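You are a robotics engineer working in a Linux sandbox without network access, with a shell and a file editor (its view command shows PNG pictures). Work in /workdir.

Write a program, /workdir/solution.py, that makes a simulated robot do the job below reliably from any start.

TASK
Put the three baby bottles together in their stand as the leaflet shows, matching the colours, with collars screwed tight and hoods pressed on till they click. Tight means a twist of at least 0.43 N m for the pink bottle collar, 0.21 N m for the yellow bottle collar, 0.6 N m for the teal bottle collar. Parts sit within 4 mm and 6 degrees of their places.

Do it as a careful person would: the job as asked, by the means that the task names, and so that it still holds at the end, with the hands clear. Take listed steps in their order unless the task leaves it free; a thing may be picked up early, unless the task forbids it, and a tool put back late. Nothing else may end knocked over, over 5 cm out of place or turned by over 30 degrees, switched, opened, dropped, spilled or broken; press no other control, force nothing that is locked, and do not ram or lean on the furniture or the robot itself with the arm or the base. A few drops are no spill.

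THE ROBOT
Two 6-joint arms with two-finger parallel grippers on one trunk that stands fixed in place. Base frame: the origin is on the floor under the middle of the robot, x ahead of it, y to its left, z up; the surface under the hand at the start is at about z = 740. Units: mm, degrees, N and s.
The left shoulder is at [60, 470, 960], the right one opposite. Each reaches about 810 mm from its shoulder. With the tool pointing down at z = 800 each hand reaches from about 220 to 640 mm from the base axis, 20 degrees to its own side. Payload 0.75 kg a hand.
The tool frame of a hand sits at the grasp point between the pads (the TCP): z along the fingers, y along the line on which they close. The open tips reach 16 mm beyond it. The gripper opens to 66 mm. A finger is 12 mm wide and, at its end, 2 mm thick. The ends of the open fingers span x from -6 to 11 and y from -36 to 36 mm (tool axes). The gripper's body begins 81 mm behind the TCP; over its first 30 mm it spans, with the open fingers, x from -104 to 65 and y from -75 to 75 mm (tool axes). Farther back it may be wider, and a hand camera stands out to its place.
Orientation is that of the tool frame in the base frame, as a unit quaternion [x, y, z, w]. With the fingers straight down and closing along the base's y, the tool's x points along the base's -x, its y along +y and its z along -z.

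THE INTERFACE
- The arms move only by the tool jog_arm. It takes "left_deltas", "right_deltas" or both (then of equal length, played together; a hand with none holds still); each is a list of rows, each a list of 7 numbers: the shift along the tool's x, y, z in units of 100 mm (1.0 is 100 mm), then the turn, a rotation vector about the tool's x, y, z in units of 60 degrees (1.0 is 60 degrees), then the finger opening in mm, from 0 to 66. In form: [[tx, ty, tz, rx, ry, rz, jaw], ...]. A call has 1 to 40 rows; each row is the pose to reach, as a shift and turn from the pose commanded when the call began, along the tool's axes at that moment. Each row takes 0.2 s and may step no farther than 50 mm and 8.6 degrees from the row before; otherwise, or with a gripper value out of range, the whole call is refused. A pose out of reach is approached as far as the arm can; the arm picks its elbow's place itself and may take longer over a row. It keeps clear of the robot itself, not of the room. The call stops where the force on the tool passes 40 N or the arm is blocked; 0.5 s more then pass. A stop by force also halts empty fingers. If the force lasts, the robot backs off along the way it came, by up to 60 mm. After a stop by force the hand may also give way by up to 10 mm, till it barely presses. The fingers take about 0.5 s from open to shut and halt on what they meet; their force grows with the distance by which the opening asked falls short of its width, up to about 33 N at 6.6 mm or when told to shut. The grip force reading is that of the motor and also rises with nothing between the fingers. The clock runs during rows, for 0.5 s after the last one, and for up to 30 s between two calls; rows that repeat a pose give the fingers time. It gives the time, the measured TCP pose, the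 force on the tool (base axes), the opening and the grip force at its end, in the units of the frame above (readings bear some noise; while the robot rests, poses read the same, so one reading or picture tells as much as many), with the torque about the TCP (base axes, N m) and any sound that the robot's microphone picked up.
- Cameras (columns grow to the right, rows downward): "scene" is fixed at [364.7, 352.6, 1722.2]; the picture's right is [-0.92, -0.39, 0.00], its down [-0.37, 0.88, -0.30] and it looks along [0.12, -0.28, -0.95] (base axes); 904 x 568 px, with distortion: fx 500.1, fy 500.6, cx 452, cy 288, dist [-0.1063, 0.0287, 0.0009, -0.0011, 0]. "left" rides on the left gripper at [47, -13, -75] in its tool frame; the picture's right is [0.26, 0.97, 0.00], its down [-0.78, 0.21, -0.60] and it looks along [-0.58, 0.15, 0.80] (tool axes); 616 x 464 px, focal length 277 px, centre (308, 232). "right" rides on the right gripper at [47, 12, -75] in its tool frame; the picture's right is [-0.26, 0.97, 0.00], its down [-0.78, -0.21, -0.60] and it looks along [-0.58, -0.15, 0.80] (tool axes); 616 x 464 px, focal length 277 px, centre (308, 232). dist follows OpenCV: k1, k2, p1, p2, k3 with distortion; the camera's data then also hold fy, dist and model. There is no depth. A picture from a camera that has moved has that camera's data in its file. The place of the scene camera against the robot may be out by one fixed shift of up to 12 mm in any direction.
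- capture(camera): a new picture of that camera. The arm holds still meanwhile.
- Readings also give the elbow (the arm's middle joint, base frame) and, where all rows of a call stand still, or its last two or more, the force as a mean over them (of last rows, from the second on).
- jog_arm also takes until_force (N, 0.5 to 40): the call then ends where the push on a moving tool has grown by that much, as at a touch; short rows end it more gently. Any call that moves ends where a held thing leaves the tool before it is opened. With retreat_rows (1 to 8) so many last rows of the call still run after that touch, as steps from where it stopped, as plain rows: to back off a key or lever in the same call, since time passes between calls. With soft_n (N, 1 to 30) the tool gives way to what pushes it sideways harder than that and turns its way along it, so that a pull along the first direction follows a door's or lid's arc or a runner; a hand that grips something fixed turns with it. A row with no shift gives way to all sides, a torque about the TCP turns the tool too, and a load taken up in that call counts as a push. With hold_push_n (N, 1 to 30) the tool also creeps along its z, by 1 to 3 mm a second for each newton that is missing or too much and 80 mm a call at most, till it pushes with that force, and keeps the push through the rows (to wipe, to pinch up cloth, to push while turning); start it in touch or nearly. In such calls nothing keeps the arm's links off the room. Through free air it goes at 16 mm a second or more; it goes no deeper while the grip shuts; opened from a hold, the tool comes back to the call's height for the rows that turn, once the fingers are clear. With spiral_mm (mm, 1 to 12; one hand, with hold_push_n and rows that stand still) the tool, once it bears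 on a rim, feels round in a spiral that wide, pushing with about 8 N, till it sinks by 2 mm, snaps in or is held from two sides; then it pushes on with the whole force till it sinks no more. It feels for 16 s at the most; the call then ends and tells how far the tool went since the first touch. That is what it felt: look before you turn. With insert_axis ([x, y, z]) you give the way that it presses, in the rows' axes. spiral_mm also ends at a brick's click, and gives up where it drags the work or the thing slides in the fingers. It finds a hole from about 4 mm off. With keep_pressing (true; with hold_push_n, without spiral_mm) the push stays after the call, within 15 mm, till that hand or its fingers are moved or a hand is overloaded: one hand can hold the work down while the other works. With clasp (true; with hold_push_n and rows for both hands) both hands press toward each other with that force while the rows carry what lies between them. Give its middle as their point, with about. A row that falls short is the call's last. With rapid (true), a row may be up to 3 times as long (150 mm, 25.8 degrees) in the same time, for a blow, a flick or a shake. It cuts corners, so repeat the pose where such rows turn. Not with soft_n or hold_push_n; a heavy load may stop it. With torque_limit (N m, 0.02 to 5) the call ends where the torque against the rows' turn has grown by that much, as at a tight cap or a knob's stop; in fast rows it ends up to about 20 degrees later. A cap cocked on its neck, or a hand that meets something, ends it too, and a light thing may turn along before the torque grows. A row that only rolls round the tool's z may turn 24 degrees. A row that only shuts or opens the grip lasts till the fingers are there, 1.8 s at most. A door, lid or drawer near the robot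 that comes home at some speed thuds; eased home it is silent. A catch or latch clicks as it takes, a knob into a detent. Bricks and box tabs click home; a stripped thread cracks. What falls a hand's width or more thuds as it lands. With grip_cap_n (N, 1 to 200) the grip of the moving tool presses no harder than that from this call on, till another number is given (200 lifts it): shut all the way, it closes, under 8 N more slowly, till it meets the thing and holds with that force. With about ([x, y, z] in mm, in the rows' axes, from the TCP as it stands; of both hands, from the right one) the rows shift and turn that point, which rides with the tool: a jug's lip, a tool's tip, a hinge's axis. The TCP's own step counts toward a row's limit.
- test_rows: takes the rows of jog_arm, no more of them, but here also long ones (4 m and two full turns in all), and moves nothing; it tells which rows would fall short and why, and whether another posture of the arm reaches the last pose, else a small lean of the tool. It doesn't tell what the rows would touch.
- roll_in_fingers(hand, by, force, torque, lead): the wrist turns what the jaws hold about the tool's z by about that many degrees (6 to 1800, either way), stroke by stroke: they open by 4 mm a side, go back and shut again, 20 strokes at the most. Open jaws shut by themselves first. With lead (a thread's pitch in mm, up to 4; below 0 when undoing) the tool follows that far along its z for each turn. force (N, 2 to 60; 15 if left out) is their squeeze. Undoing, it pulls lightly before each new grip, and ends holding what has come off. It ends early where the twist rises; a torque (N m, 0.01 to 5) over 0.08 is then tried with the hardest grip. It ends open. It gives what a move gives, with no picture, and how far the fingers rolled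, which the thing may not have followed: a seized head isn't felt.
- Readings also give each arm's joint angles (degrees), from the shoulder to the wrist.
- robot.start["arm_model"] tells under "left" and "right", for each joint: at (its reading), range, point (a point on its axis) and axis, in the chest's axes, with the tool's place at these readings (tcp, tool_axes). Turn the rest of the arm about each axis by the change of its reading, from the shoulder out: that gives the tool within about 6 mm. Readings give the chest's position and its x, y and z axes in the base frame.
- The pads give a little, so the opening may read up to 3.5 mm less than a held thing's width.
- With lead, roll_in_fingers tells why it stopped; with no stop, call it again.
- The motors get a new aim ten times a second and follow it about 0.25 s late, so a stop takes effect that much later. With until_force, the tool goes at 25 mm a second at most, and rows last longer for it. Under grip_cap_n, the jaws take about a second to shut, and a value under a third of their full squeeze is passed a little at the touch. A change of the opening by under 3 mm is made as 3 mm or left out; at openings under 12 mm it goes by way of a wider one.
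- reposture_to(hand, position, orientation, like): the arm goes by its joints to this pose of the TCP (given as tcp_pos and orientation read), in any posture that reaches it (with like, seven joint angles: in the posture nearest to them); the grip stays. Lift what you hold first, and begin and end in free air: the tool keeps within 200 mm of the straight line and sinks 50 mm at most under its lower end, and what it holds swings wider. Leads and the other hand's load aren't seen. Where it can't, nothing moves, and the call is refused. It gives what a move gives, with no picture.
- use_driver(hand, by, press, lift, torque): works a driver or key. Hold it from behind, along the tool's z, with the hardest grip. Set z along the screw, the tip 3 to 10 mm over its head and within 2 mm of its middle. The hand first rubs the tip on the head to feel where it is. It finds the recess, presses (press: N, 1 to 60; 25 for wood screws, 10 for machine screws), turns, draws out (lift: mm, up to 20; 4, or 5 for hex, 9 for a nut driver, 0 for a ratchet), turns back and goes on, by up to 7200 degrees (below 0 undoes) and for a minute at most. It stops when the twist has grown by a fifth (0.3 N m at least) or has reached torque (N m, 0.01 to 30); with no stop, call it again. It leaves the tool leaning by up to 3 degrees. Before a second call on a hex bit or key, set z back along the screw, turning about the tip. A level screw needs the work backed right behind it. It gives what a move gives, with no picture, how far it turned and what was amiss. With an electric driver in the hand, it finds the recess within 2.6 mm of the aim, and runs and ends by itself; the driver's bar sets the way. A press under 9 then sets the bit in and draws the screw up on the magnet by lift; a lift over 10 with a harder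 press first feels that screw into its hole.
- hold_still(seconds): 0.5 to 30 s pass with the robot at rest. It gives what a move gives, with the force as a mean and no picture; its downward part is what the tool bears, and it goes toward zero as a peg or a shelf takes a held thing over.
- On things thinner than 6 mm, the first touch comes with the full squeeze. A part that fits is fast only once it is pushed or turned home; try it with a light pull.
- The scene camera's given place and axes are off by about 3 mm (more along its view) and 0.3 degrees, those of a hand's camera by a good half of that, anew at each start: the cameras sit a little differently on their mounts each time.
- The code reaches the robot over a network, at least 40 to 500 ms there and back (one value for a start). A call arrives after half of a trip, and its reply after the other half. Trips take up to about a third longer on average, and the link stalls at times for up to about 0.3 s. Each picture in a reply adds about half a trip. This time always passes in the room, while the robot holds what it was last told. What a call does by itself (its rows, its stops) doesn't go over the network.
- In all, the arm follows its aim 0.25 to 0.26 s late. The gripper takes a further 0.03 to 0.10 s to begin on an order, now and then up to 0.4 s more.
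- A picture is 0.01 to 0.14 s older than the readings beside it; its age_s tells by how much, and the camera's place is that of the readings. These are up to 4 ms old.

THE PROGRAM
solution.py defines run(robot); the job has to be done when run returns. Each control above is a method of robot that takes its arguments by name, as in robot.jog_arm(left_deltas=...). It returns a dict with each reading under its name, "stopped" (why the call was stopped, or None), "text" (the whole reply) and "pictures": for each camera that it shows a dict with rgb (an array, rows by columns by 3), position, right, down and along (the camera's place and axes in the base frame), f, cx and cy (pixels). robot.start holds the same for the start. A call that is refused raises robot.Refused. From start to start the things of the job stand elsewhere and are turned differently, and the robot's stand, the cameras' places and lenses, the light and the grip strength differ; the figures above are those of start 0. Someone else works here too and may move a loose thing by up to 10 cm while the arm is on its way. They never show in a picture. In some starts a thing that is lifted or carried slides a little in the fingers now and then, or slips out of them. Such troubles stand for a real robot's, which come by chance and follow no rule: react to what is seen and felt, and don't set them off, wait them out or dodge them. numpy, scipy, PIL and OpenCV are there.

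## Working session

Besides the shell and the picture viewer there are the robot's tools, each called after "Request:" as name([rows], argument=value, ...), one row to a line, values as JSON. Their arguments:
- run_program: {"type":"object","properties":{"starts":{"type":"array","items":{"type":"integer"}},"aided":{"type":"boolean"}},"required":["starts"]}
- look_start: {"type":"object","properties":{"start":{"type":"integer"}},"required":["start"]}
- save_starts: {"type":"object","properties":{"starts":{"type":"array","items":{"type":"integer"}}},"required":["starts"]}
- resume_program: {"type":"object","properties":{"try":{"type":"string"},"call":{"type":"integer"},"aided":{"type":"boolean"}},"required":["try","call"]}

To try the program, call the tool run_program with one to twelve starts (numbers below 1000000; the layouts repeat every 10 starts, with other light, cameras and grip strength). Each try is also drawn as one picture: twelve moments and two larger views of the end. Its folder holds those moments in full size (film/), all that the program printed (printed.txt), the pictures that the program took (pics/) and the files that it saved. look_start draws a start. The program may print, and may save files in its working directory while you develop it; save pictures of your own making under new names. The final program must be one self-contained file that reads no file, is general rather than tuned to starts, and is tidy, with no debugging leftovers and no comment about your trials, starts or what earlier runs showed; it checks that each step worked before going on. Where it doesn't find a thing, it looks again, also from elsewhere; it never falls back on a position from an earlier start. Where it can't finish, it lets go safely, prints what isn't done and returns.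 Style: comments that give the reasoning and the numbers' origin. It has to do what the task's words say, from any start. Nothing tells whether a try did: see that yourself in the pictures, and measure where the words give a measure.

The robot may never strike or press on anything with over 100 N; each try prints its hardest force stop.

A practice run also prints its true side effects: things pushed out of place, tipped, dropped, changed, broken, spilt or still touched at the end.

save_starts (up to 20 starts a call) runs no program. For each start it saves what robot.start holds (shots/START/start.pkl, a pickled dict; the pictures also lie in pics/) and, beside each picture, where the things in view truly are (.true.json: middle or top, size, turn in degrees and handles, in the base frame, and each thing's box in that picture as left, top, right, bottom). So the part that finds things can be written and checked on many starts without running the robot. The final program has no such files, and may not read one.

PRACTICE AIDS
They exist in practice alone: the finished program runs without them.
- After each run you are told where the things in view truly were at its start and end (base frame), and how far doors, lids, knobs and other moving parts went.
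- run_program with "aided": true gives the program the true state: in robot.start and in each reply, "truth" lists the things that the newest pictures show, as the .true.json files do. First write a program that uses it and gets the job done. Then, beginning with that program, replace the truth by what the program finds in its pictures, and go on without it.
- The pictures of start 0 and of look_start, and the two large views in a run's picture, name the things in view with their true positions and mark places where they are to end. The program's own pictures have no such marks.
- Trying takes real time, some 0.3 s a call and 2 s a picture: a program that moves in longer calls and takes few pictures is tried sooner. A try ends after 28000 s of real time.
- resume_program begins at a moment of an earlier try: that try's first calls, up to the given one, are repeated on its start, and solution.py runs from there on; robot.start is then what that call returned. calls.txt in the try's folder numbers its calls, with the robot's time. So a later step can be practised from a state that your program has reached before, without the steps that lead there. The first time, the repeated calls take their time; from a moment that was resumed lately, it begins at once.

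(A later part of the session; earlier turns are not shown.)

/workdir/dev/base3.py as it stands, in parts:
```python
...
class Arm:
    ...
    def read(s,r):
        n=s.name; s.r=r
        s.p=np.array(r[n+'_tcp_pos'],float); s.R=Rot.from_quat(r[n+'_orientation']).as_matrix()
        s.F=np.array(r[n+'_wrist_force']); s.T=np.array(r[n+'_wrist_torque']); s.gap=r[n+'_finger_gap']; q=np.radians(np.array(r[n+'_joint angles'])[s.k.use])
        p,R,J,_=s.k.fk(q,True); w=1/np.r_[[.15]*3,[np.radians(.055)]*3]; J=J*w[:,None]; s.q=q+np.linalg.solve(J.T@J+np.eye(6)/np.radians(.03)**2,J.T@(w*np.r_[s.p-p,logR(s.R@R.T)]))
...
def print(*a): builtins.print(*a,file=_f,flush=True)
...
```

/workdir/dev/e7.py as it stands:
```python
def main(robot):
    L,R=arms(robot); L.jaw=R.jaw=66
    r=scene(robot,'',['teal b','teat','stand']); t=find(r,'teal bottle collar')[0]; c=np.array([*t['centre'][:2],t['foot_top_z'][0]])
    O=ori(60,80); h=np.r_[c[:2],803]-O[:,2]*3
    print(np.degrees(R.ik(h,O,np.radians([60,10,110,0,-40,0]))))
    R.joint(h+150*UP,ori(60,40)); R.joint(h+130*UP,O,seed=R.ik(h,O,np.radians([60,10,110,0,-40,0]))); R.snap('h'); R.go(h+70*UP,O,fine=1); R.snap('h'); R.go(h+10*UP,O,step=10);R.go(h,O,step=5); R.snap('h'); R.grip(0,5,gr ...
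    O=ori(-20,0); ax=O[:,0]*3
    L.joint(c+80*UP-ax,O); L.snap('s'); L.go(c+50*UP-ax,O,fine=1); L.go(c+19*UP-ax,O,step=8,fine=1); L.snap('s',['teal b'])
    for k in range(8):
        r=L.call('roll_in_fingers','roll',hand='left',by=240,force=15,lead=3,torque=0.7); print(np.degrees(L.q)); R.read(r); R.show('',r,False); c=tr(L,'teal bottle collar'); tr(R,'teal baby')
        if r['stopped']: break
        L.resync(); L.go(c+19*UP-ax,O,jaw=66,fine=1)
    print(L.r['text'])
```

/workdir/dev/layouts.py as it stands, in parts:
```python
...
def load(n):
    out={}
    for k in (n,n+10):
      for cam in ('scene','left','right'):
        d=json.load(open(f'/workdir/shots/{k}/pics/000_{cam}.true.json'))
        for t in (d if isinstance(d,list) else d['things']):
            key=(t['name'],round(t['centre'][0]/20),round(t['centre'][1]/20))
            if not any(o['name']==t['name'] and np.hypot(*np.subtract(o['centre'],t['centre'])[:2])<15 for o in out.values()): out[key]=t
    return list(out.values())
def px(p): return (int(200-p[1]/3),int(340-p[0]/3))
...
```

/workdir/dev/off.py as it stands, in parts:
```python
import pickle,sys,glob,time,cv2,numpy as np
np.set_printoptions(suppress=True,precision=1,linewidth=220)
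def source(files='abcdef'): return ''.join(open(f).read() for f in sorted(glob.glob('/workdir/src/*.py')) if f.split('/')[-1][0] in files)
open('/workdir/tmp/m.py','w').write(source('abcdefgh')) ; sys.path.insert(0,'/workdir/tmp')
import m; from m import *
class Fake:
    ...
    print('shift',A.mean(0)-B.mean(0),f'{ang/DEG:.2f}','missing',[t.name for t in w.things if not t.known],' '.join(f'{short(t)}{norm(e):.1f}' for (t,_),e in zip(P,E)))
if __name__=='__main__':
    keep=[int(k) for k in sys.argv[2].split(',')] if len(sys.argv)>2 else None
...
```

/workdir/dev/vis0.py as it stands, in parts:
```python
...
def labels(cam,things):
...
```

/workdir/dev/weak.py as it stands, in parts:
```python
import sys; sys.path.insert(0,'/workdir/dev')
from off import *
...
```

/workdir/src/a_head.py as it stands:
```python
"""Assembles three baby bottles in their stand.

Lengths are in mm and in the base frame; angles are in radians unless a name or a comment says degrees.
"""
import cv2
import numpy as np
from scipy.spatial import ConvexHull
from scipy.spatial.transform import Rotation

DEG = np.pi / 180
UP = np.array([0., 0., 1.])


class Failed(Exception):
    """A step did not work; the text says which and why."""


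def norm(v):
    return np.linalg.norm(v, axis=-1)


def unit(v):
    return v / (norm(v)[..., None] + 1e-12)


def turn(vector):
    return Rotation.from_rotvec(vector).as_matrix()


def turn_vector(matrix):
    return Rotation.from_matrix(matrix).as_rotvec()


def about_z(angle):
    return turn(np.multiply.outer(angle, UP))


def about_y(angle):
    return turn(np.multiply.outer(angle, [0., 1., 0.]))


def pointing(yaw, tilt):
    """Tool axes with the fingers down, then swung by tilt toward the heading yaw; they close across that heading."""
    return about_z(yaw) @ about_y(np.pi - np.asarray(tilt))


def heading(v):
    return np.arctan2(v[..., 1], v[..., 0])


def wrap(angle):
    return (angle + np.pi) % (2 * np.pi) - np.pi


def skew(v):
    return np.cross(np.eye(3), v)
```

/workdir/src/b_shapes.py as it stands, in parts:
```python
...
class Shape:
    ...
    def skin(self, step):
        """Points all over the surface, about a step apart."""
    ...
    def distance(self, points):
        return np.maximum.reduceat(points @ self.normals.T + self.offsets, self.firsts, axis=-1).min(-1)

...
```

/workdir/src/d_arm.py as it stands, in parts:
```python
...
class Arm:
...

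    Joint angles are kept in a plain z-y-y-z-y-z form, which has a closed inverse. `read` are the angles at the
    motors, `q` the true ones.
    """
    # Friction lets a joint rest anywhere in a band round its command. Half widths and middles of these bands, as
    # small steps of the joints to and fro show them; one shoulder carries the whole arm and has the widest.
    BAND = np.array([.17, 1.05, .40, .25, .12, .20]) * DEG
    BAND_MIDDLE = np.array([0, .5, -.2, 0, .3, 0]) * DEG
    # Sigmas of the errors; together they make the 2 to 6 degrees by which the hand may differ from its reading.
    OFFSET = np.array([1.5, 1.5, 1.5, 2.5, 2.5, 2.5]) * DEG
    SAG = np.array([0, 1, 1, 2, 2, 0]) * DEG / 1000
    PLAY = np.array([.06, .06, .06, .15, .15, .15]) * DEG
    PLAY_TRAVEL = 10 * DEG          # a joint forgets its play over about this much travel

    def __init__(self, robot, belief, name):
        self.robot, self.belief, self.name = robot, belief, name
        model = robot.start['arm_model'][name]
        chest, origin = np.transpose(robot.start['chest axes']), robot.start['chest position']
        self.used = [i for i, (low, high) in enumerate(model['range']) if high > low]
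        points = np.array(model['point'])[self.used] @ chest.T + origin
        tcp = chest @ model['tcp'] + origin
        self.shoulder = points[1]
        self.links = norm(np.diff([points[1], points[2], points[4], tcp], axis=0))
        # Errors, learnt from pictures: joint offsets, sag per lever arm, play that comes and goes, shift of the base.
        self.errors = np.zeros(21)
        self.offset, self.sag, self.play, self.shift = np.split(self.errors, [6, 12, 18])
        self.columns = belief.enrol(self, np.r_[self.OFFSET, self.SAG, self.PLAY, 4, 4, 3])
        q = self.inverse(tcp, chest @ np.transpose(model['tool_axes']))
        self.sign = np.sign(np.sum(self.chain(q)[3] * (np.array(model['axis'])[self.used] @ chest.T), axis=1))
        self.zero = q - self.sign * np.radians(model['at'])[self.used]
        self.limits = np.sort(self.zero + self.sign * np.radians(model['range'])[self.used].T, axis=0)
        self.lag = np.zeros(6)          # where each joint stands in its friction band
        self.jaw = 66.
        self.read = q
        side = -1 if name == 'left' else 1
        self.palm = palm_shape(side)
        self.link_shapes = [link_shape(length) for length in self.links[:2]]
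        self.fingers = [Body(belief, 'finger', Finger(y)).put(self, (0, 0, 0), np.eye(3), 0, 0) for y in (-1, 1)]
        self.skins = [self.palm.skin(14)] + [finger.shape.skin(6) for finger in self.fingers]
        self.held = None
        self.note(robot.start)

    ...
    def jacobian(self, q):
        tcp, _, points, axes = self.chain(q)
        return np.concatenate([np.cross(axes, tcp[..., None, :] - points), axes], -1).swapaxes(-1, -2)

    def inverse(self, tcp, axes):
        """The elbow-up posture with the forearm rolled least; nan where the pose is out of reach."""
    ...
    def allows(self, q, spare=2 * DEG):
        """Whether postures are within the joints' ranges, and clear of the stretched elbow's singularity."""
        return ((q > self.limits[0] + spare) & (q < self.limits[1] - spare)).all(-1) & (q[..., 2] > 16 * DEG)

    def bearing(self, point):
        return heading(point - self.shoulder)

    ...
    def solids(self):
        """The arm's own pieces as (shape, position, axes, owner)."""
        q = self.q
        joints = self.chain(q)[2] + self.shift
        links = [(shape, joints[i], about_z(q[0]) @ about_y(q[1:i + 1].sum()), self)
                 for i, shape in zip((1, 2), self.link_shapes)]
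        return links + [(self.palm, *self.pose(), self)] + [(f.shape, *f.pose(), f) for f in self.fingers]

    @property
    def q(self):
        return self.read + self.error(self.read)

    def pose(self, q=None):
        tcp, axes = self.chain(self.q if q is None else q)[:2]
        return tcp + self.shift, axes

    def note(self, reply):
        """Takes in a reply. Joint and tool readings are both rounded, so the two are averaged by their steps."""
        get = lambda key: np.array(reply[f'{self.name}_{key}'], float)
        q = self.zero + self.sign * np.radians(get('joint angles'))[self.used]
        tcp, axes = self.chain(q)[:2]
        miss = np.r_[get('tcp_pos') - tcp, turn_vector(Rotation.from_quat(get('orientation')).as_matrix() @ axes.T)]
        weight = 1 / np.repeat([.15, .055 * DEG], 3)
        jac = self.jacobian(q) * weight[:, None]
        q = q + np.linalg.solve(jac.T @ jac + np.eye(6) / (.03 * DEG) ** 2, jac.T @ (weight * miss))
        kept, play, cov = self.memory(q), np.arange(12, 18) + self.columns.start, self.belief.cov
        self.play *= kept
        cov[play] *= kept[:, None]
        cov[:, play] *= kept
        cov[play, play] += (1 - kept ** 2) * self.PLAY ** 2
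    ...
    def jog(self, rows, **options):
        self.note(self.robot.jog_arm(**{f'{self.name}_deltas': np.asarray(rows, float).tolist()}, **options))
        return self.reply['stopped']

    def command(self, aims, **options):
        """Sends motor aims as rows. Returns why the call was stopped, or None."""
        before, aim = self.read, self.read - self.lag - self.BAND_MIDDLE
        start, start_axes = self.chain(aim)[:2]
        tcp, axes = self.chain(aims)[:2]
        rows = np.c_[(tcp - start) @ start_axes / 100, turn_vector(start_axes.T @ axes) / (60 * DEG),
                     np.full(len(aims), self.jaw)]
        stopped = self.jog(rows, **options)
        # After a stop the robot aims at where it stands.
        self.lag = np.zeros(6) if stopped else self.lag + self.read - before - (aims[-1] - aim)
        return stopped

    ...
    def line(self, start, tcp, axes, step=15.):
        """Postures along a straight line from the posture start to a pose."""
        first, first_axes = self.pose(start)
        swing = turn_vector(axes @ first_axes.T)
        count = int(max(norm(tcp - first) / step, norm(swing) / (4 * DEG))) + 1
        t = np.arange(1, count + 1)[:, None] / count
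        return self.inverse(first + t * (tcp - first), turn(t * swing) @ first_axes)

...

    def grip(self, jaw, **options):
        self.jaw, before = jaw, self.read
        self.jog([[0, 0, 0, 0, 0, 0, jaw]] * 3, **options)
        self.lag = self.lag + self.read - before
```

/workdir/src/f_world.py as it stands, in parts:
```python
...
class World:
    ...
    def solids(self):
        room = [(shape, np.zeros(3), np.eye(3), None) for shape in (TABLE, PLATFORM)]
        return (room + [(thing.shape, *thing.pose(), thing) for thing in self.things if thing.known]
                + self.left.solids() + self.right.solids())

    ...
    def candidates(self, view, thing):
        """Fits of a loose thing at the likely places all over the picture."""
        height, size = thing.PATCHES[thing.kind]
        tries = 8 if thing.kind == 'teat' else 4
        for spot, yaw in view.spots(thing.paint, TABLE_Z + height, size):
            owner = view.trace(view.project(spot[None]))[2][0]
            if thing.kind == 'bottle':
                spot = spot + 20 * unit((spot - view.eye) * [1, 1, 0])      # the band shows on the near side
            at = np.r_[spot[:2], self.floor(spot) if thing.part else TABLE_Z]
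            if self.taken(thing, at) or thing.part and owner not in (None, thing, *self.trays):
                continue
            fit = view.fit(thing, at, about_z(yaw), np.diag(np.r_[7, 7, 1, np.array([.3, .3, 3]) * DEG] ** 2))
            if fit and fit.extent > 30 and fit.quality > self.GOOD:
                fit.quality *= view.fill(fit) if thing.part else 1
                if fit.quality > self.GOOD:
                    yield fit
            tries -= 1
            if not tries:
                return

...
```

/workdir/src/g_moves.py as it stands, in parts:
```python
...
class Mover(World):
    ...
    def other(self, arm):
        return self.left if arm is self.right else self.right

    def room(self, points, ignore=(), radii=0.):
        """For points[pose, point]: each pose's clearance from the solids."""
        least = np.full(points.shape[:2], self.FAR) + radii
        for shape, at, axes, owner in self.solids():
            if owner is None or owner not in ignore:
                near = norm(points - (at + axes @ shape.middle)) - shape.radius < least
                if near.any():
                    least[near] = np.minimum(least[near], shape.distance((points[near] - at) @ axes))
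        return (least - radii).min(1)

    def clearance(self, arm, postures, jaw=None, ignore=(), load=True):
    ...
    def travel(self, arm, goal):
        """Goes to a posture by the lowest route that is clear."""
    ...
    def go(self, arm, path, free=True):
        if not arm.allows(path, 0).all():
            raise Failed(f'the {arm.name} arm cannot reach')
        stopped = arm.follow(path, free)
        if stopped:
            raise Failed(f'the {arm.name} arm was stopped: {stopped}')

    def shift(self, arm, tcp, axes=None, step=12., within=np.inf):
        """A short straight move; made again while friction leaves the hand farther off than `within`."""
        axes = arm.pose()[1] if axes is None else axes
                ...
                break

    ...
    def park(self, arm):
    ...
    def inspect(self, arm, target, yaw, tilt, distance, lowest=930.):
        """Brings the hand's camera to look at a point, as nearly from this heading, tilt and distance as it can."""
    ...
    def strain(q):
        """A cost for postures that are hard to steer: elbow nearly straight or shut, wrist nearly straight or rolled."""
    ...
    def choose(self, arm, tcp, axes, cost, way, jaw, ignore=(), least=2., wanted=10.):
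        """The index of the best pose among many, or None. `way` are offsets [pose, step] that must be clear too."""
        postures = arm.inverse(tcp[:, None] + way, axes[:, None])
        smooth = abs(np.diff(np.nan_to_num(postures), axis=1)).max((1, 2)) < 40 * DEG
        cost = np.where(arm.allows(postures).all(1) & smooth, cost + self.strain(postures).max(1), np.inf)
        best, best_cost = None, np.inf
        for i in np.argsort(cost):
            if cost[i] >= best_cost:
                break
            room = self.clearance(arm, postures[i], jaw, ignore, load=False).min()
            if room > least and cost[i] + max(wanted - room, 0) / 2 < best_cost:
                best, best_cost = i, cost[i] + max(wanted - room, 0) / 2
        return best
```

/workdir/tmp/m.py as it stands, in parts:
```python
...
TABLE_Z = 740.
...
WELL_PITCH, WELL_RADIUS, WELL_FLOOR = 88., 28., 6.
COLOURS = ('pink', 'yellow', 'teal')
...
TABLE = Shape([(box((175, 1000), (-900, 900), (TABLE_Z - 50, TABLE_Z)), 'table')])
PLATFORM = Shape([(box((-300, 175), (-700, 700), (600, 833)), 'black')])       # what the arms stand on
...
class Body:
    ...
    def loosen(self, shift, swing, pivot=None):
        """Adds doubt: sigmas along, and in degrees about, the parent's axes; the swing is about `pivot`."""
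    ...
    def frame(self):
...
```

```bash
cd /workdir && python3 - <<'E'
s=open('src/g_moves.py').read()
s=s.replace('''"""The index of the best pose among many, or None. `way` are offsets [pose, step] that must be clear too."""''','''"""Index and cost of the best pose among many, or None and inf. `way` are offsets that must be clear too."""''')
s=s.replace("        return best\n","        return best, best_cost\n")
open('src/g_moves.py','w').write(s)
s=open('src/d_arm.py').read()
s=s.replace('''        return self.reply['stopped']
''','''        self.heard += ''.join(line for line in self.reply['text'].splitlines() if line.startswith('heard'))
        return self.reply['stopped']
''').replace("        self.held = None\n","        self.held, self.heard = None, ''\n")
s=s.replace('''    def grip(self, jaw, **options):
        self.jaw, before = jaw, self.read
        self.jog([[0, 0, 0, 0, 0, 0, jaw]] * 3, **options)
        self.lag = self.lag + self.read - before
''','''    @property
    def aim(self):
        return self.read - self.lag - self.BAND_MIDDLE

    def grip(self, jaw, force=200):
        self.jaw, before = jaw, self.read
        self.jog([[0, 0, 0, 0, 0, 0, jaw]] * 3, grip_cap_n=force)
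        self.lag = self.lag + self.read - before

    def roll(self, angle, step, **options):
        """Turns the last joint alone, clockwise as the hand looks; `step` is the turn per row."""
        count = int(np.ceil(abs(angle) / step))
        return self.command(self.aim + np.outer(np.arange(1, count + 1) / count, np.eye(6)[5] * angle), **options)
''').replace("before, aim = self.read, self.read - self.lag - self.BAND_MIDDLE","before, aim = self.read, self.aim")
s=s.replace('''    # Sigmas of the errors''','''    STIFFNESS = np.array([43, 165, 200, 10, 37, 10.4]) * 1000       # N mm a radian, from pressing on a fixed thing
    # Sigmas of the errors''')
open('src/d_arm.py','w').write(s)
E
cat > src/h_job.py <<'E'


# -------------------------------------------------------------------------------------------------------- the job

TIGHT = dict(pink=.43, yellow=.21, teal=.6)     # N m, from the task


class Handling:
    """How a kind of part is taken and put in its seat."""

    def __init__(self, pad, height, jaw, force, gaps, tilts, seat, stages):
        self.pad = np.array([3.5, 0, pad])      # the point between the pads that goes on the part's axis ...
        self.height = height                    # ... this far above its base
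        self.jaw, self.force, self.gaps = jaw, force, gaps      # opening before, squeeze, openings of a sound hold
        self.tilts = np.radians(tilts)          # of the hand, the best first; tilting lengthens the reach
        self.seat = seat                        # height of its base above the base of what it goes on
        self.stages = stages                    # heights above the seat at which it is lined up by eye


HANDLING = dict(bottle=Handling(0, 80, 66, 20, (48, 56), (20, 30, 40, 50), WELL_FLOOR, (55, 35)),
                teat=Handling(10, 18.5, 48, 10, (10, 34), (20, 30, 10, 40), 111, (30, 12)),
                collar=Handling(10, 9.5, 64, 15, (42, 49), (25, 32, 18, 40), 113, (52, 16)),
                hood=Handling(4, 24, 64, 8, (38, 48), (25, 32, 18, 40), 14, (44, 12)))


class Job(Mover):
    def __init__(self, robot):
        super().__init__(robot)
        self.wells = {}             # colour: middle of its well's floor, in the stand's frame

    # ------------------------------------------------------------------------------------------------ the survey

    def survey(self):
        """Finds everything. The views from the hands also teach each arm its errors."""
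        for arm in self.arms:
            self.park(arm)
        self.look(self.overhead)
        for swing, tilt in ((35, 30), (10, 40), (55, 20)):
            for arm in self.arms:
                side = np.sign(arm.shoulder[1])
                ahead = np.r_[arm.shoulder[:2] + [450, -200 * side], TABLE_Z]
                tray = min((tray.point() for tray in self.trays if tray.known), key=lambda p: norm(p - ahead), default=ahead)
                stand = self.stand.point() if self.stand.known else ahead * [1, 0, 1]
                for target, off in ((tray, -swing), (tray, swing), (stand, swing / 2)):
                    self.inspect(arm, target + 30 * UP, arm.bearing(target) + side * off * DEG, tilt * DEG, 340)
                    self.look(arm.camera)
                self.park(arm)
            orders = sorted(permutations(range(3)), key=lambda order: -self.labels[order, range(3)].sum())
            best, second = (self.labels[order, range(3)].sum() for order in orders[:2])
            missing = [thing.name for thing in self.things if not thing.known and thing.kind != 'tray']
            missing += ['labels on the stand'] * int(best - second < .5)
            if not missing:
                self.wells = dict(zip(COLOURS, self.stand.shape.wells[list(orders[0])]))
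                return
        raise Failed('could not find: ' + ', '.join(missing))

    # ------------------------------------------------------------------------------------------------- the stand

    def holding(self, well, normal, ignore):
        """The right hand's pose for holding the bottle in a well, from the side and just above the stand."""
        off = np.radians([0, -8, 8, -16, 16])
        axes = pointing(normal + off, 80 * DEG)
        tcp = well + 63 * UP - 3 * axes[..., 2]
        i, _ = self.choose(self.right, tcp, axes, abs(off) * 5, np.outer([0, 30, 60, 100], UP), 66, ignore, 1., 6.)
        return None if i is None else (tcp[i], axes[i])

    def normal(self, axes):
        """The heading across the stand, away from the right arm."""
        return heading(axes[:, 1] * np.sign(axes[1, 1]))

    def workable(self, at, axes, spare=0.):
        """Whether, with the stand there, the left hand can stand upright over each well and the right can hold."""
        wells = at + self.stand.shape.wells @ axes.T
        if norm((wells - self.left.shoulder)[:, :2]).max() > 560 - spare:       # its reach above a teat is 575
            return False
        if norm((wells - self.right.shoulder)[:, :2]).max() > 675 - spare:      # for collars, at a tilt of 32 degrees
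            return False
        ignore = (self.stand, self.left, *self.left.fingers, *self.collars.values(), *self.bottles.values(), *self.teats)
        return all(self.holding(well, self.normal(axes), ignore) for well in wells)

    def drags(self, end):
        """Ways to slide the stand to where it can be worked on, as its positions and axes along them.

        The end nearer the left arm leads toward the robot and the rest trails, which takes the least twist.
        """
        at, axes = self.stand.pose()
        lead, t = end * [1, 1, 0], np.linspace(0, 1, 46)
        rim = self.stand.skin[abs(self.stand.skin[:, 2] - 15) < 10]
        ignore = (self.stand, *self.arms, *self.left.fingers, *self.right.fingers)
        offs = np.mgrid[-20:61:20, -40:101:20, -30:21:10].reshape(3, -1).T
        for dx, dy, yaw in offs[np.argsort(norm(offs / [20, 20, 10]), kind='stable')]:
            # A row that points at the robot, a little left of the middle, is as near as can be to both shoulders.
            goal = np.array([345 + dx, 90 + dy, TABLE_Z])
            swing = wrap(np.pi + (yaw - 10) * DEG - heading(axes @ lead))
            last = about_z(swing) @ axes
            if self.room((goal + rim @ last.T + 8 * UP)[None], ignore)[0] < 10 or not self.workable(goal, last, 15):
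                continue
            for power, bulge in ((1, 0), (.7, 0), (1.5, 0), (1, 40), (1, -40), (1.5, 40), (.7, -40)):
                turned = about_z(swing * (t ** power if power >= 1 else 1 - (1 - t) ** (1 / power))) @ axes
                a, b = at + axes @ lead, goal + last @ lead
                ats = a + np.outer(t, b - a) + np.outer(4 * t * (1 - t) * bulge, unit(np.cross(UP, b - a))) - turned @ lead
                room = self.room(ats[:, None] + rim @ turned.swapaxes(1, 2) + [0, 0, 0], ignore + (TABLE,))
                if (room > np.minimum(room[0] - 1 + 40 * t, 12)).all():
                    yield ats, turned

    def bring_stand(self):
        """Slides the empty stand within reach of both hands, by the wall of an end well."""
        arm, stand = self.left, self.stand
        for _ in range(4):
            if self.workable(*stand.pose()):
                return
            at, axes = stand.pose()
            end = min(stand.shape.wells[::2], key=lambda well: norm(at + axes @ well - arm.shoulder))
            walls = [end + unit(end) * 37.5, end + [0, 35, 0], end - [0, 35, 0]]    # middles of its three thin walls
            grips = [(wall + 27 * UP - local @ [3.5, 0, 8], local, tilt)
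                     for wall in walls for side in (1, -1) for tilt in (0, 15, 30)
                     for local in [pointing(heading(wall - end) + side * np.pi / 2, tilt * DEG)]]
            for ats, turned in islice(self.drags(end), 12):
                best, best_cost = None, np.inf
                for point, local, tilt in grips:
                    path = arm.inverse(ats + turned @ point, turned @ local)
                    above = arm.inverse(ats[::45] + turned[::45] @ point + 50 * UP, turned[::45] @ local)
                    cost = self.strain(path).max() + tilt / 15
                    if (cost < best_cost and arm.allows(np.vstack([path, above]), 8 * DEG).all()
                            and abs(np.diff(path, axis=0)).max() < 10 * DEG
                            and self.clearance(arm, np.vstack([path[::3], above]), 40, [stand]).min() > 5):
                        best, best_cost = (point, local, above[0]), cost
                if best:
                    break
            else:
                raise Failed('there is no way to bring the stand within reach of both hands')
            point, local, above = best
            arm.jaw = 42.
            self.travel(arm, above)
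            self.look(arm.camera)
            now, now_axes = stand.pose()
            if not stand.seen or norm(now - at) > 8:
                continue
            self.shift(arm, now + now_axes @ point, now_axes @ local, 8., within=2.)
            arm.grip(0)
            if 10 < arm.gap < 22:
                self.go(arm, arm.inverse(ats + turned @ point + np.outer(np.linspace(1, 0, 46), now - at), turned @ local))
                stand.put(None, ats[-1], turned[-1], (6, 6, .2), (.05, .05, 4), ats[-1] + turned[-1] @ point)
            arm.grip(36)
            self.shift(arm, arm.pose()[0] + 50 * UP)
            self.inspect(arm, stand.point(30), arm.bearing(stand.point()), 20 * DEG, 280)
            self.look(arm.camera, self.overhead)
        raise Failed('the stand could not be brought within reach of both hands')

    def watch(self, arm):
        """Has the idle hand's camera look on from its own side."""
        at, axes = self.stand.pose()
        yaw = self.normal(axes) + (np.pi if arm is self.left else 0)
        self.inspect(arm, at + 110 * UP, yaw + wrap(arm.bearing(at) - yaw) / 2, 45 * DEG, 340, 900)

    # ---------------------------------------------------------------------------------------- taking and putting

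    def placing(self, arm, how, seat, axes, grip, ignore):
        """The best of many tool axes for putting a part, whose base is at `grip` in the tool's frame, on a seat."""
        off = wrap(heading(axes[..., 2]) - arm.bearing(seat))
        return self.choose(arm, seat - axes @ grip, axes, abs(off) * 2, np.outer([0, 15, how.stages[0]], UP),
                           how.jaw, ignore, 2., 12.)

    def plan_grip(self, arm, thing, seat):
        """Tool axes for taking a standing part, such that it can also be put on its seat; None if there are none."""
        how, offs = HANDLING[thing.kind], np.arange(-90, 91, 15) * DEG
        best, best_cost = None, np.inf
        for rank, tilt in enumerate(how.tilts):
            if rank >= best_cost:
                break
            axes = pointing(arm.bearing(thing.point()) + offs, tilt)
            back = -axes[:, None, :, 2] * np.linspace(0, self.back_off(thing), 4)[:, None]
            way = np.concatenate([back[:, ::-1], np.tile(np.outer([15, 35], UP), (len(offs), 1, 1))], axis=1)
            i, cost = self.choose(arm, thing.point(how.height) - axes @ how.pad, axes, abs(offs) * 2 + rank, way,
                                  how.jaw, [thing], .5, 8.)
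            if cost < best_cost:
                grip = how.pad - how.height * axes[i, 2]
                cost += self.placing(arm, how, seat, pointing(arm.bearing(seat) + offs, tilt), grip, [thing])[1]
                if cost < best_cost:
                    best, best_cost = axes[i], cost
        return best, best_cost

    @staticmethod
    def back_off(thing):
        """From where the open fingers are well clear of a part, and the camera sees all of it."""
        return thing.shape.height - HANDLING[thing.kind].height + 45

    def take(self, arm, thing, seat):
        how = HANDLING[thing.kind]
        axes, _ = self.plan_grip(arm, thing, seat)
        if axes is None:
            raise Failed(f'the {thing.name} cannot be reached')
        target = lambda: thing.point(how.height) - axes @ how.pad
        planned, arm.jaw = target(), how.jaw
        self.travel(arm, arm.inverse(planned - self.back_off(thing) * axes[:, 2], axes))
        self.look(arm.camera)
        if not thing.seen or norm(target() - planned) > 8:
            raise Failed(f'the {thing.name} is not where it was')
        self.shift(arm, target() - 20 * axes[:, 2], axes)
        self.look(arm.camera)
        if thing.missed or norm(target() - planned) > 8:
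            raise Failed(f'the {thing.name} is not where it was')
        self.shift(arm, target(), axes, 6., within=1.3)
        arm.grip(0, how.force)
        if not how.gaps[0] < arm.gap < how.gaps[1]:
            raise Failed(f'the {thing.name} is not in the fingers')
        tcp, axes = arm.pose()
        at, thing_axes = (thing.point() - tcp) @ axes, axes.T @ thing.pose()[1]
        arm.held = thing.put(arm, at * [1, 0, 1], thing_axes, (1.5, .5, 1.5), (1, 2, 1), np.zeros(3))
        self.shift(arm, tcp + 35 * UP, step=8.)

    def line_up(self, arm, seat, height, axes):
        """The tool's pose, near these axes, that has the held part so high above its seat and parallel to it."""
        at, up = seat()
        axes = turn(np.cross(axes @ arm.held.axes[:, 2], up)) @ axes
        return at + height * up - axes @ arm.held.at, axes

    def put(self, arm, base, at):
        """Puts the held part on `base`, with its own base at `at` in that one's frame."""
        thing = arm.held
        how, cameras = HANDLING[thing.kind], (arm.camera, self.other(arm).camera)
        seat = lambda: (base.point() + base.pose()[1] @ at, base.pose()[1][:, 2])
        tilt = np.arccos(-thing.axes[2, 2])
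        axes = pointing(arm.bearing(seat()[0]) + np.arange(-90, 91, 15) * DEG, tilt)
        i, _ = self.placing(arm, how, seat()[0], axes, thing.at, [])
        if i is None:
            raise Failed(f'the seat of the {thing.name} cannot be reached')
        axes = axes[i]
        self.travel(arm, arm.inverse(*self.line_up(arm, seat, how.stages[0], axes)))
        thing.loosen((1, .2, 1), (.3, 2, .3), np.zeros(3))
        self.look(*cameras)
        if not thing.seen:
            raise Failed(f'the {thing.name} is not in the fingers')
        for _ in range(3):
            self.shift(arm, *self.line_up(arm, seat, how.stages[1], axes), 6., within=1.5)
            self.look(*cameras)
            if norm((thing.point() - seat()[0])[:2]) < 1.2:
                break
        self.go(arm, arm.line(arm.q, *self.line_up(arm, seat, -1, axes), 3.), free=False)
        short = (thing.point() - seat()[0])[2]
        self.release(arm, how.jaw)
        thing.put(base, at, np.eye(3), (1, 1, 2), (2, 2, 0))
        self.shift(arm, arm.pose()[0] + (self.back_off(thing) - 10) * UP)
        self.look(*cameras)
        if not thing.seen or norm(thing.at - at) > 4:
            raise Failed(f'the {thing.name} is not seated ({short:.1f}, {thing.at - at})')

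    def release(self, arm, jaw):
        arm.grip(jaw)
        arm.held = None

    def fit_parts(self, arm, seats):
        """Puts parts on their seats, the handiest first. `seats` is {part: (base, position in its frame)}."""
        self.watch(self.other(arm))
        point = lambda thing: seats[thing][0].point() + seats[thing][0].pose()[1] @ seats[thing][1]
        while seats:
            thing = min(seats, key=lambda thing: self.plan_grip(arm, thing, point(thing))[1])
            self.take(arm, thing, point(thing))
            self.put(arm, *seats.pop(thing))

    # ---------------------------------------------------------------------------------------- screwing, pressing

    def tighten(self, colour):
        left, right, bottle, collar = self.left, self.right, self.bottles[colour], self.collars[colour]
        axes = pointing(left.bearing(collar.point()) + 130 * DEG, 0)
        left.jaw, right.jaw = 62., 66.
        self.travel(left, left.inverse(collar.point(66), axes))
        hold = self.holding(bottle.point(-WELL_FLOOR), self.normal(self.stand.pose()[1]), [])
        if not hold:
            raise Failed(f'the {bottle.name} cannot be held')
        self.travel(right, right.inverse(hold[0] + 40 * UP, hold[1]))
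        self.look(right.camera)
        self.shift(right, bottle.point(57) - 3 * hold[1][:, 2], hold[1], 8., within=1.5)
        right.grip(0)
        if not 48 < right.gap < 56:
            raise Failed(f'the {bottle.name} is not held')
        self.stand.loosen((1.5, 1.5, 0), (0, 0, .5))
        bottle.loosen(.3, 1)
        turned, goal = 0., 1.25 * TIGHT[colour] + .08
        for _ in range(8):
            collar.loosen((.3, .3, 1.5), .5)
            self.look(left.camera, right.camera)
            self.shift(left, collar.point(17), axes, 8., within=1.2)
            left.grip(0)
            if not 42 < left.gap < 49:
                raise Failed(f'the {collar.name} is not in the fingers')
            first = left.read[5]
            while left.read[5] < 125 * DEG and -left.torque[2] < goal:
                if not left.roll(min(130 * DEG - left.read[5], 150 * DEG), 5 * DEG, torque_limit=.1):
                    continue
                while left.read[5] < 160 * DEG and abs(left.torque[2]) < goal:
                    left.roll(2 * DEG, 2 * DEG)
                break
            done = abs(left.torque[2]) >= goal
            turned += left.read[5] - first
            left.grip(62)
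            if done:
                break
            left.roll(-130 * DEG - left.read[5], 20 * DEG)
        else:
            raise Failed(f'the {collar.name} does not come tight')
        self.shift(left, collar.point(70))
        right.grip(66)
        self.stand.loosen((1.5, 1.5, 0), (0, 0, .5))
        bottle.loosen(.3, 1)
        collar.loosen((.3, .3, 1.5), .5)
        self.look(left.camera, right.camera)
        self.shift(right, right.pose()[0] + 50 * UP)

    def press(self, colour):
        arm, hood = self.left, self.hoods[colour]
        axes = pointing(arm.bearing(hood.point()), 8 * DEG)
        over = lambda height: hood.point(hood.shape.height + height) - axes @ [3.7, 0, 16.3]
        arm.jaw = 12.
        self.travel(arm, arm.inverse(over(25), axes))
        self.look(arm.camera, self.right.camera)
        self.shift(arm, over(6), axes, 6., within=1.2)
        arm.heard = ''
        self.go(arm, arm.line(arm.q, over(-3), axes, 3.), free=False)
        aim, start, push = arm.aim, over(0), np.zeros(3)
        while 'snap' not in arm.heard and arm.force[2] < 35 and push[2] > -60:
            push += np.r_[.5 * (start - arm.pose()[0])[:2], -3]
            if arm.command(np.array([aim + push @ arm.jacobian(arm.q)[:3] / arm.STIFFNESS] * 2)):
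                break
        arm.command(np.linspace(arm.aim, aim, 6)[1:])
        self.shift(arm, over(30), axes)
        if 'snap' not in arm.heard:
            raise Failed(f'the {hood.name} did not click')

    def run(self):
        self.survey()
        self.bring_stand()
        self.fit_parts(self.left, {self.bottles[c]: (self.stand, self.wells[c] + WELL_FLOOR * UP) for c in COLOURS})
        self.fit_parts(self.left, {teat: (self.bottles[c], 111 * UP) for teat, c in zip(self.teats, COLOURS)})
        self.fit_parts(self.right, {self.collars[c]: (self.bottles[c], 113 * UP) for c in COLOURS})
        self.park(self.right)
        for colour in COLOURS:
            self.tighten(colour)
        self.fit_parts(self.right, {self.hoods[c]: (self.collars[c], 14 * UP) for c in COLOURS})
        self.watch(self.right)
        for colour in COLOURS:
            self.press(colour)
        for arm in self.arms:
            self.park(arm)


def run(robot):
    try:
        Job(robot).run()
    except Failed as reason:
        print('Not done:', reason)
E
python3 - <<'E'
s=open('/workdir/src/a_head.py').read()
s=s.replace('import cv2\n','from itertools import islice, permutations\n\nimport cv2\n'); open('/workdir/src/a_head.py','w').write(s)
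s=open('/workdir/src/f_world.py').read()
s=s.replace("room = [(shape, np.zeros(3), np.eye(3), None) for shape in (TABLE, PLATFORM)]","room = [(shape, np.zeros(3), np.eye(3), shape) for shape in (TABLE, PLATFORM)]")
s=s.replace("owner not in (None, thing, *self.trays)","owner not in (None, TABLE, thing, *self.trays)"); open('/workdir/src/f_world.py','w').write(s)
s=open('/workdir/src/g_moves.py').read()
s=s.replace("if owner is None or owner not in ignore:","if owner not in ignore:"); open('/workdir/src/g_moves.py','w').write(s)
s=open('/workdir/src/h_job.py').read()
s=s.replace(" + [0, 0, 0], ignore + (TABLE,))",", ignore)").replace("(goal + rim @ last.T + 8 * UP)","(goal + rim @ last.T)").replace("ignore = (self.stand, *self.arms,","ignore = (TABLE, self.stand, *self.arms,").replace("self.stand.skin[abs(self.stand.skin[:, 2] - 15) < 10]","self.stand.skin[self.stand.skin[:, 2] < 15]"); open('/workdir/src/h_job.py','w').write(s)
E
cat > dev/dry.py <<'E'
# dry run of the planning: perfect arm, perfect eyes
import sys; sys.path.insert(0,'/workdir/dev')
from off import *
from layouts import load
class Dry(Job):
    def look(s,*c):
        for t in s.things: t.seen=True; t.missed=False
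def dry(n,verbose=False):
    st,_=pickle.load(open(f'/workdir/runs/014_start{n or 10}/calls.pkl','rb')); j=Dry(Fake(st)); tr=load(n); stat=dict(rows=0)
    for th in j.things:
        t=[t for t in tr if th.name.split()[-1]==t['name'].split()[-1] and (th.paint not in COLOURS or th.paint in t['name'])][0]; tr.remove(t)
        th.put(None,[*t['centre'][:2],t['foot_top_z'][0]],about_z(t['yaw']*DEG),0,0); th.known=True
    j.labels=np.eye(3)*3
    for a in j.arms:
        def follow(path,free=True,a=a): a.read=path[-1].copy(); stat['rows']+=len(path); a.gap=a.gap if a.held else a.jaw
        def grip(jaw,force=200,a=a):
            a.jaw=a.gap=jaw
            if jaw==0:
                th=min([t for t in j.things if t.kind!='tray'],key=lambda t:t.shape.distance(((a.pose()[0]+8*a.pose()[1][:,2]-t.point())@t.pose()[1])[None])[0]); a.gap=dict(stand=14,bottle=53,teat=18,collar=46,hood=44)[th.kind]
        def roll(ang,step,a=a,**o): a.read=a.read+np.eye(6)[5]*ang; a.torque=np.array([0,0,1.]); return 'x'
        def command(aims,a=a,**o): a.heard='snap'
        a.follow,a.grip,a.roll,a.command=follow,grip,roll,command
    for name in('bring_stand','take','put','tighten','press','watch'):
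        def wrapd(*x,f=getattr(j,name),name=name):
            t0=time.time(); r0=stat['rows']; th=x[0].held if name=='put' else x[1] if name=='take' else None; f(*x)
            a=x[0] if x and isinstance(x[0],Arm) else j.left
            if verbose: print(f'  {name} {th.name if th else ""} {time.time()-t0:.1f}s rows {stat["rows"]-r0}',(a.q/DEG).round(),'tilt',round(np.arccos(-a.pose()[1][2,2])/DEG))
            if name=='bring_stand': print(n,'stand',j.stand.point(),round(heading(j.stand.axes[:,0])/DEG),end=' ' if not verbose else '\n')
        setattr(j,name,wrapd)
    t0=time.time()
    try: j.run(); print(n,'ok',stat,f'{time.time()-t0:.0f}s')
    except Failed as e: print(n,'FAILED',e)
if __name__=='__main__':
    for n in sys.argv[1].split(','): dry(int(n),len(sys.argv)>2)
E
export OMP_NUM_THREADS=1; python3 dev/dry.py 0 v
```

```text
Traceback (most recent call last):
  File "/workdir/dev/dry.py", line 34, in <module>
    for n in sys.argv[1].split(','): dry(int(n),len(sys.argv)>2)
                                     ~~~^^^^^^^^^^^^^^^^^^^^^^^^
  File "/workdir/dev/dry.py", line 31, in dry
    try: j.run(); print(n,'ok',stat,f'{time.time()-t0:.0f}s')
         ~~~~~^^
  File "/workdir/tmp/m.py", line 1417, in run
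    self.bring_stand()
    ~~~~~~~~~~~~~~~~^^
  File "/workdir/dev/dry.py", line 25, in wrapd
    t0=time.time(); r0=stat['rows']; th=x[0].held if name=='put' else x[1] if name=='take' else None; f(*x)
                                                                                                      ~^^^^
  File "/workdir/tmp/m.py", line 1203, in bring_stand
    for ats, turned in islice(self.drags(end), 12):
                       ~~~~~~^^^^^^^^^^^^^^^^^^^^^
  File "/workdir/tmp/m.py", line 1181, in drags
    if self.room((goal + rim @ last.T)[None], ignore)[0] < 10 or not self.workable(goal, last, 15):
                                                                     ~~~~~~~~~~~~~^^^^^^^^^^^^^^^^
  File "/workdir/tmp/m.py", line 1164, in workable
    return all(self.holding(well, self.normal(axes), ignore) for well in wells)
  File "/workdir/tmp/m.py", line 1164, in <genexpr>
    return all(self.holding(well, self.normal(axes), ignore) for well in wells)
               ~~~~~~~~~~~~^^^^^^^^^^^^^^^^^^^^^^^^^^^^^^^^^
  File "/workdir/tmp/m.py", line 1149, in holding
    i, _ = self.choose(self.right, tcp, axes, abs(off) * 5, np.outer([0, 30, 60, 100], UP), 66, ignore, 1., 6.)
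           ~~~~~~~~~~~^^^^^^^^^^^^^^^^^^^^^^^^^^^^^^^^^^^^^^^^^^^^^^^^^^^^^^^^^^^^^^^^^^^^^^^^^^^^^^^^^^^^^^^^^
  File "/workdir/tmp/m.py", line 1075, in choose
    postures = arm.inverse(tcp[:, None] + way, axes[:, None])
  File "/workdir/tmp/m.py", line 405, in inverse
    rest = (about_z(waist) @ about_y(np.nan_to_num(lean + elbow))).swapaxes(-1, -2) @ axes
            ~~~~~~~^^^^^^^
  File "/workdir/tmp/m.py", line 37, in about_z
    return turn(np.multiply.outer(angle, UP))
  File "/workdir/tmp/m.py", line 29, in turn
    return Rotation.from_rotvec(vector).as_matrix()
           ~~~~~~~~~~~~~~~~~~~~^^^^^^^^
  File "scipy/spatial/transform/_rotation.pyx", line 1280, in scipy.spatial.transform._rotation.Rotation.from_rotvec
ValueError: Expected `rot_vec` to have shape (3,) or (N, 3), got (5, 4, 3)
```

```bash
cd /workdir && python3 - <<'E'
s=open('src/a_head.py').read()
a=s.index("def about_z"); b=s.index("def pointing")
s=s[:a]+'''def about(axis, angle):
    i, j = (axis + 1) % 3, (axis + 2) % 3
    matrix = np.zeros(np.shape(angle) + (3, 3))
    matrix[..., axis, axis] = 1
    matrix[..., i, i] = matrix[..., j, j] = np.cos(angle)
    matrix[..., j, i], matrix[..., i, j] = np.sin(angle), -np.sin(angle)
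    return matrix


def about_y(angle):
    return about(1, angle)


def about_z(angle):
    return about(2, angle)


'''+s[b:]
open('src/a_head.py','w').write(s)
E
export OMP_NUM_THREADS=1; wc -l src/*; python3 dev/dry.py 0 v
```

```text
   67 src/a_head.py
  203 src/b_shapes.py
   69 src/c_belief.py
  204 src/d_arm.py
  249 src/e_vision.py
  175 src/f_world.py
  127 src/g_moves.py
  351 src/h_job.py
 1445 total
0 FAILED there is no way to bring the stand within reach of both hands
```

```bash
cd /workdir && cat > tmp/t.py <<'E'
import sys; sys.path.insert(0,'/workdir/dev')
from dry import *
import dry as D
def bs(j):
    st=j.stand; goal=np.array([345,90,740.]); last=about_z(-10*DEG)
    wells=goal+st.shape.wells@last.T
    print(norm((wells-j.left.shoulder)[:,:2]),norm((wells-j.right.shoulder)[:,:2]))
    ignore=(j.stand,j.left,*j.left.fingers,*j.collars.values(),*j.bottles.values(),*j.teats)
    for w in wells:
        ax=pointing(j.normal(last),80*DEG); q=j.right.inverse(w+63*UP-3*ax[:,2]+np.outer([0,100],UP),ax); print(q/DEG,j.clearance(j.right,q,66,ignore),j.strain(q))
    rim=st.skin[st.skin[:,2]<15]; print(j.room((goal+rim@last.T)[None],(TABLE,st)), j.workable(goal,last,15))
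    at,axes=st.pose(); end=min(st.shape.wells[::2], key=lambda well: norm(at + axes @ well - j.left.shoulder))
    for ats,t in islice(j.drags(end),3): print(ats[-1],heading(t[-1][:,0])/DEG)
    raise Failed()
Dry.bring_stand=bs
D.dry(0)
E
python3 tmp/t.py
```

```text
[415.1 474.9 542.5] [608.6 628.4 659.5]
[[ 66.6  62.2  89.5 -16.6 -52.7   7.9]
 [ 66.6  46.6  94.  -19.9 -42.1  12.6]] [-13.5  36.7] [0. 0.]
[[ 55.4  65.   81.8 -32.  -50.5  17.1]
 [ 55.4  50.2  86.3 -37.7 -42.1  25.3]] [10.7 40. ] [0. 0.]
[[ 45.9  70.   68.9 -47.8 -48.2  29.6]
 [ 45.9  56.2  73.6 -54.8 -42.4  39.6]] [10.7 40. ] [0. 0.]
[29.8] True
0 FAILED 
```

```bash
cd /workdir && grep -n "ignore = \|rim" src/h_job.py; sed -i 's/^    raise Failed()/    print(at,axes,end); raise Failed()/' tmp/t.py; python3 - <<'E'
import re
s=open('/workdir/tmp/t.py').read()
s=s.replace("    for ats,t in islice","    r0=j.room\n    def room(p,ig=(),radii=0.):\n        r=r0(p,ig,radii)\n        if len(p)==46 and not hasattr(j,'x'): j.x=1; print(r)\n        return r\n    j.room=room\n    for ats,t in islice")
open('/workdir/tmp/t.py','w').write(s)
E
python3 tmp/t.py | tail -7
```

```text
78:        ignore = (self.stand, self.left, *self.left.fingers, *self.collars.values(), *self.bottles.values(), *self.teats)
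88:        rim = self.stand.skin[self.stand.skin[:, 2] < 15]
89:        ignore = (TABLE, self.stand, *self.arms, *self.left.fingers, *self.right.fingers)
96:            if self.room((goal + rim @ last.T)[None], ignore)[0] < 10 or not self.workable(goal, last, 15):
102:                room = self.room(ats[:, None] + rim @ turned.swapaxes(1, 2), ignore)
[29.8] True
[ 9.5  9.9  9.9 10.3  9.4  9.5  7.6  9.1  8.1  8.5  8.5  6.8  9.4  7.6  9.  10.3  9.6  9.  10.6 12.1 13.5 14.7 15.7 16.5 17.2 26.2 26.6 26.9 26.9 35.8 35.5 40.  40.  40.  40.  40.  40.  40.  40.  40.  40.  40.  40.
 38.1 33.9 29.8]
[478.  73. 740.] [[-0.2  1.   0. ]
 [-1.  -0.2  0. ]
 [ 0.   0.   1. ]] [-88.  -0.  -0.]
0 FAILED 
```

```bash
cd /workdir && sed -i 's/np.minimum(room\[0\] - 1 + 40 \* t, 12)/np.minimum(room[0] - 3 + 15 * t, 12)/' src/h_job.py && export OMP_NUM_THREADS=1; python3 dev/dry.py 0 v; (python3 dev/dry.py 1,2,3,4 > tmp/o1 & sleep 1; python3 dev/dry.py 5,6,7,8,9 > tmp/o2; wait; cat tmp/o1 tmp/o2)
```

```text
  bring_stand  0.2s rows 88 [-51.   9. 106.  -1.  45.   3.] tilt 20
0 stand [345.  90. 740.] -10
  watch  0.0s rows 20 [ 51.   3. 110.  33.  27. -45.] tilt 45
  take teal bottle 0.0s rows 26 [-11.  23. 107.   0.  30.   0.] tilt 20
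  put teal bottle 0.1s rows 43 [-47.  40.  71.   0.  49.  -0.] tilt 20
  take pink bottle 0.0s rows 28 [-10.  36.  86.   0.  38.  -0.] tilt 20
  put pink bottle 0.1s rows 43 [-61.  19. 104.  -0.  37.   0.] tilt 20
  take yellow bottle 0.1s rows 34 [-10.  51.  59.   0.  50.  -0.] tilt 20
  put yellow bottle 0.3s rows 51 [-61.  37.  75.  22.  66. -91.] tilt 20
  watch  0.0s rows 2 [ 51.   3. 110.  33.  27. -45.] tilt 45
  take teat 0.2s rows 32 [-19.  43.  85.   0.  32.   0.] tilt 20
  put teat 0.1s rows 29 [-53.  24.  86.   0.  49.  -0.] tilt 20
  take teat 0.2s rows 28 [-18.  57.  59.   0.  44.  -0.] tilt 20
  put teat 0.1s rows 30 [-47.  37.  67.   0.  56.  -0.] tilt 20
  take teat 0.2s rows 28 [-17.  33. 104. -24.  29.  55.] tilt 20
  put teat 0.1s rows 30 [-61.  14. 101.  -0.  45.   0.] tilt 20
  watch  0.0s rows 11 [-11. -11. 123. -50.  58.  90.] tilt 45
  take pink collar 0.3s rows 28 [24. 56. 65.  0. 35. -0.] tilt 25
  put pink collar 0.2s rows 44 [71. 48. 53.  0. 54. -0.] tilt 25
  take yellow collar 0.4s rows 32 [ 32.  41.  93.  31.  29. -61.] tilt 25
  put yellow collar 0.1s rows 36 [63. 53. 44.  0. 58. -0.] tilt 25
  take teal collar 0.4s rows 33 [ 23.  47.  85.  42.  28. -71.] tilt 32
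  put teal collar 0.1s rows 35 [56. 56. 41.  0. 51.  0.] tilt 32
0 FAILED the pink bottle cannot be held
1 stand [345.  90. 740.] -10 1 FAILED the pink bottle cannot be held
5 FAILED there is no way to bring the stand within reach of both hands
6 stand [325.  70. 740.] 0 6 FAILED the pink bottle cannot be heldTraceback (most recent call last):
  File "/workdir/dev/dry.py", line 34, in <module>
    for n in sys.argv[1].split(','): dry(int(n),len(sys.argv)>2)
                                     ~~~^^^^^^^^^^^^^^^^^^^^^^^^
  File "/workdir/dev/dry.py", line 11, in dry
    t=[t for t in tr if th.name.split()[-1]==t['name'].split()[-1] and (th.paint not in COLOURS or th.paint in t['name'])][0]; tr.remove(t)
      ~~~~~~~~~~~~~~~~~~~~~~~~~~~~~~~~~~~~~~~~~~~~~~~~~~~~~~~~~~~~~~~~~~~~~~~~~~~~~~~~~~~~~~~~~~~~~~~~~~~~~~~~~~~~~~~~~~~~^^^
IndexError: list index out of range
Traceback (most recent call last):
  File "/workdir/dev/dry.py", line 34, in <module>
    for n in sys.argv[1].split(','): dry(int(n),len(sys.argv)>2)
                                     ~~~^^^^^^^^^^^^^^^^^^^^^^^^
  File "/workdir/dev/dry.py", line 11, in dry
    t=[t for t in tr if th.name.split()[-1]==t['name'].split()[-1] and (th.paint not in COLOURS or th.paint in t['name'])][0]; tr.remove(t)
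      ~~~~~~~~~~~~~~~~~~~~~~~~~~~~~~~~~~~~~~~~~~~~~~~~~~~~~~~~~~~~~~~~~~~~~~~~~~~~~~~~~~~~~~~~~~~~~~~~~~~~~~~~~~~~~~~~~~~~^^^
IndexError: list index out of range
```

```bash
cd /workdir && python3 - <<'E'
s=open('dev/layouts.py').read()
s=s.replace("    return list(out.values())","""    import pickle
    for nm,kw,r in pickle.load(open(f'/workdir/runs/014_start{n or 10}/calls.pkl','rb'))[1]:
        for t in r.get('truth') or []:
            if not any(o['name']==t['name'] and np.hypot(*np.subtract(o['centre'],t['centre'])[:2])<15 for o in out.values()): out[len(out)]=t
    return list(out.values())""")
open('dev/layouts.py','w').write(s)
s=open('src/h_job.py').read()
s=s.replace('''        i, _ = self.choose(self.right, tcp, axes, abs(off) * 5, np.outer([0, 30, 60, 100], UP), 66, ignore, 1., 6.)
        return None if i is None else (tcp[i], axes[i])
''','''        way = np.linspace(0, 1, 5)[:, None] * (35 * UP - 70 * axes[:, None, :, 2])
        i, _ = self.choose(self.right, tcp, axes, abs(off) * 5, way, 66, ignore, 1., 8.)
        return None if i is None else (tcp[i] + way[i, -1], axes[i])
''')
s=s.replace('''"""The right hand's pose for holding the bottle in a well, from the side and just above the stand."""''','''"""The pose from which the right hand moves in to hold the bottle in a well, just above the stand; or None."""''')
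s=s.replace("self.travel(right, right.inverse(hold[0] + 40 * UP, hold[1]))","self.travel(right, right.inverse(*hold))")
s=s.replace("self.shift(right, right.pose()[0] + 50 * UP)","self.shift(right, *hold)")
open('src/h_job.py','w').write(s)
E
cat > dev/dry10.sh <<'E'
cd /workdir; export OMP_NUM_THREADS=1; (python3 dev/dry.py 0,1,2,3,4 > tmp/o1 2>&1 & sleep 1; python3 dev/dry.py 5,6,7,8,9 > tmp/o2 2>&1; wait; cat tmp/o1 tmp/o2)
E
sh dev/dry10.sh
```

```text
0 stand [345.  90. 740.] -10 0 ok {'rows': 1488} 8s
1 stand [345.  90. 740.] -10 1 ok {'rows': 1508} 8s
2 stand [345.  90. 740.] -10 2 ok {'rows': 1518} 7s
3 stand [345.  90. 740.] -10 3 ok {'rows': 1482} 7s
4 stand [345.  90. 740.] -10 4 ok {'rows': 1488} 6s
5 FAILED there is no way to bring the stand within reach of both hands
6 stand [325.  70. 740.] 0 6 ok {'rows': 1508} 8s
7 stand [345.  90. 740.] -10 7 ok {'rows': 1525} 8s
8 stand [345.  90. 740.] -10 8 ok {'rows': 1487} 6s
9 stand [345.  90. 740.] -10 9 ok {'rows': 1495} 8s
```

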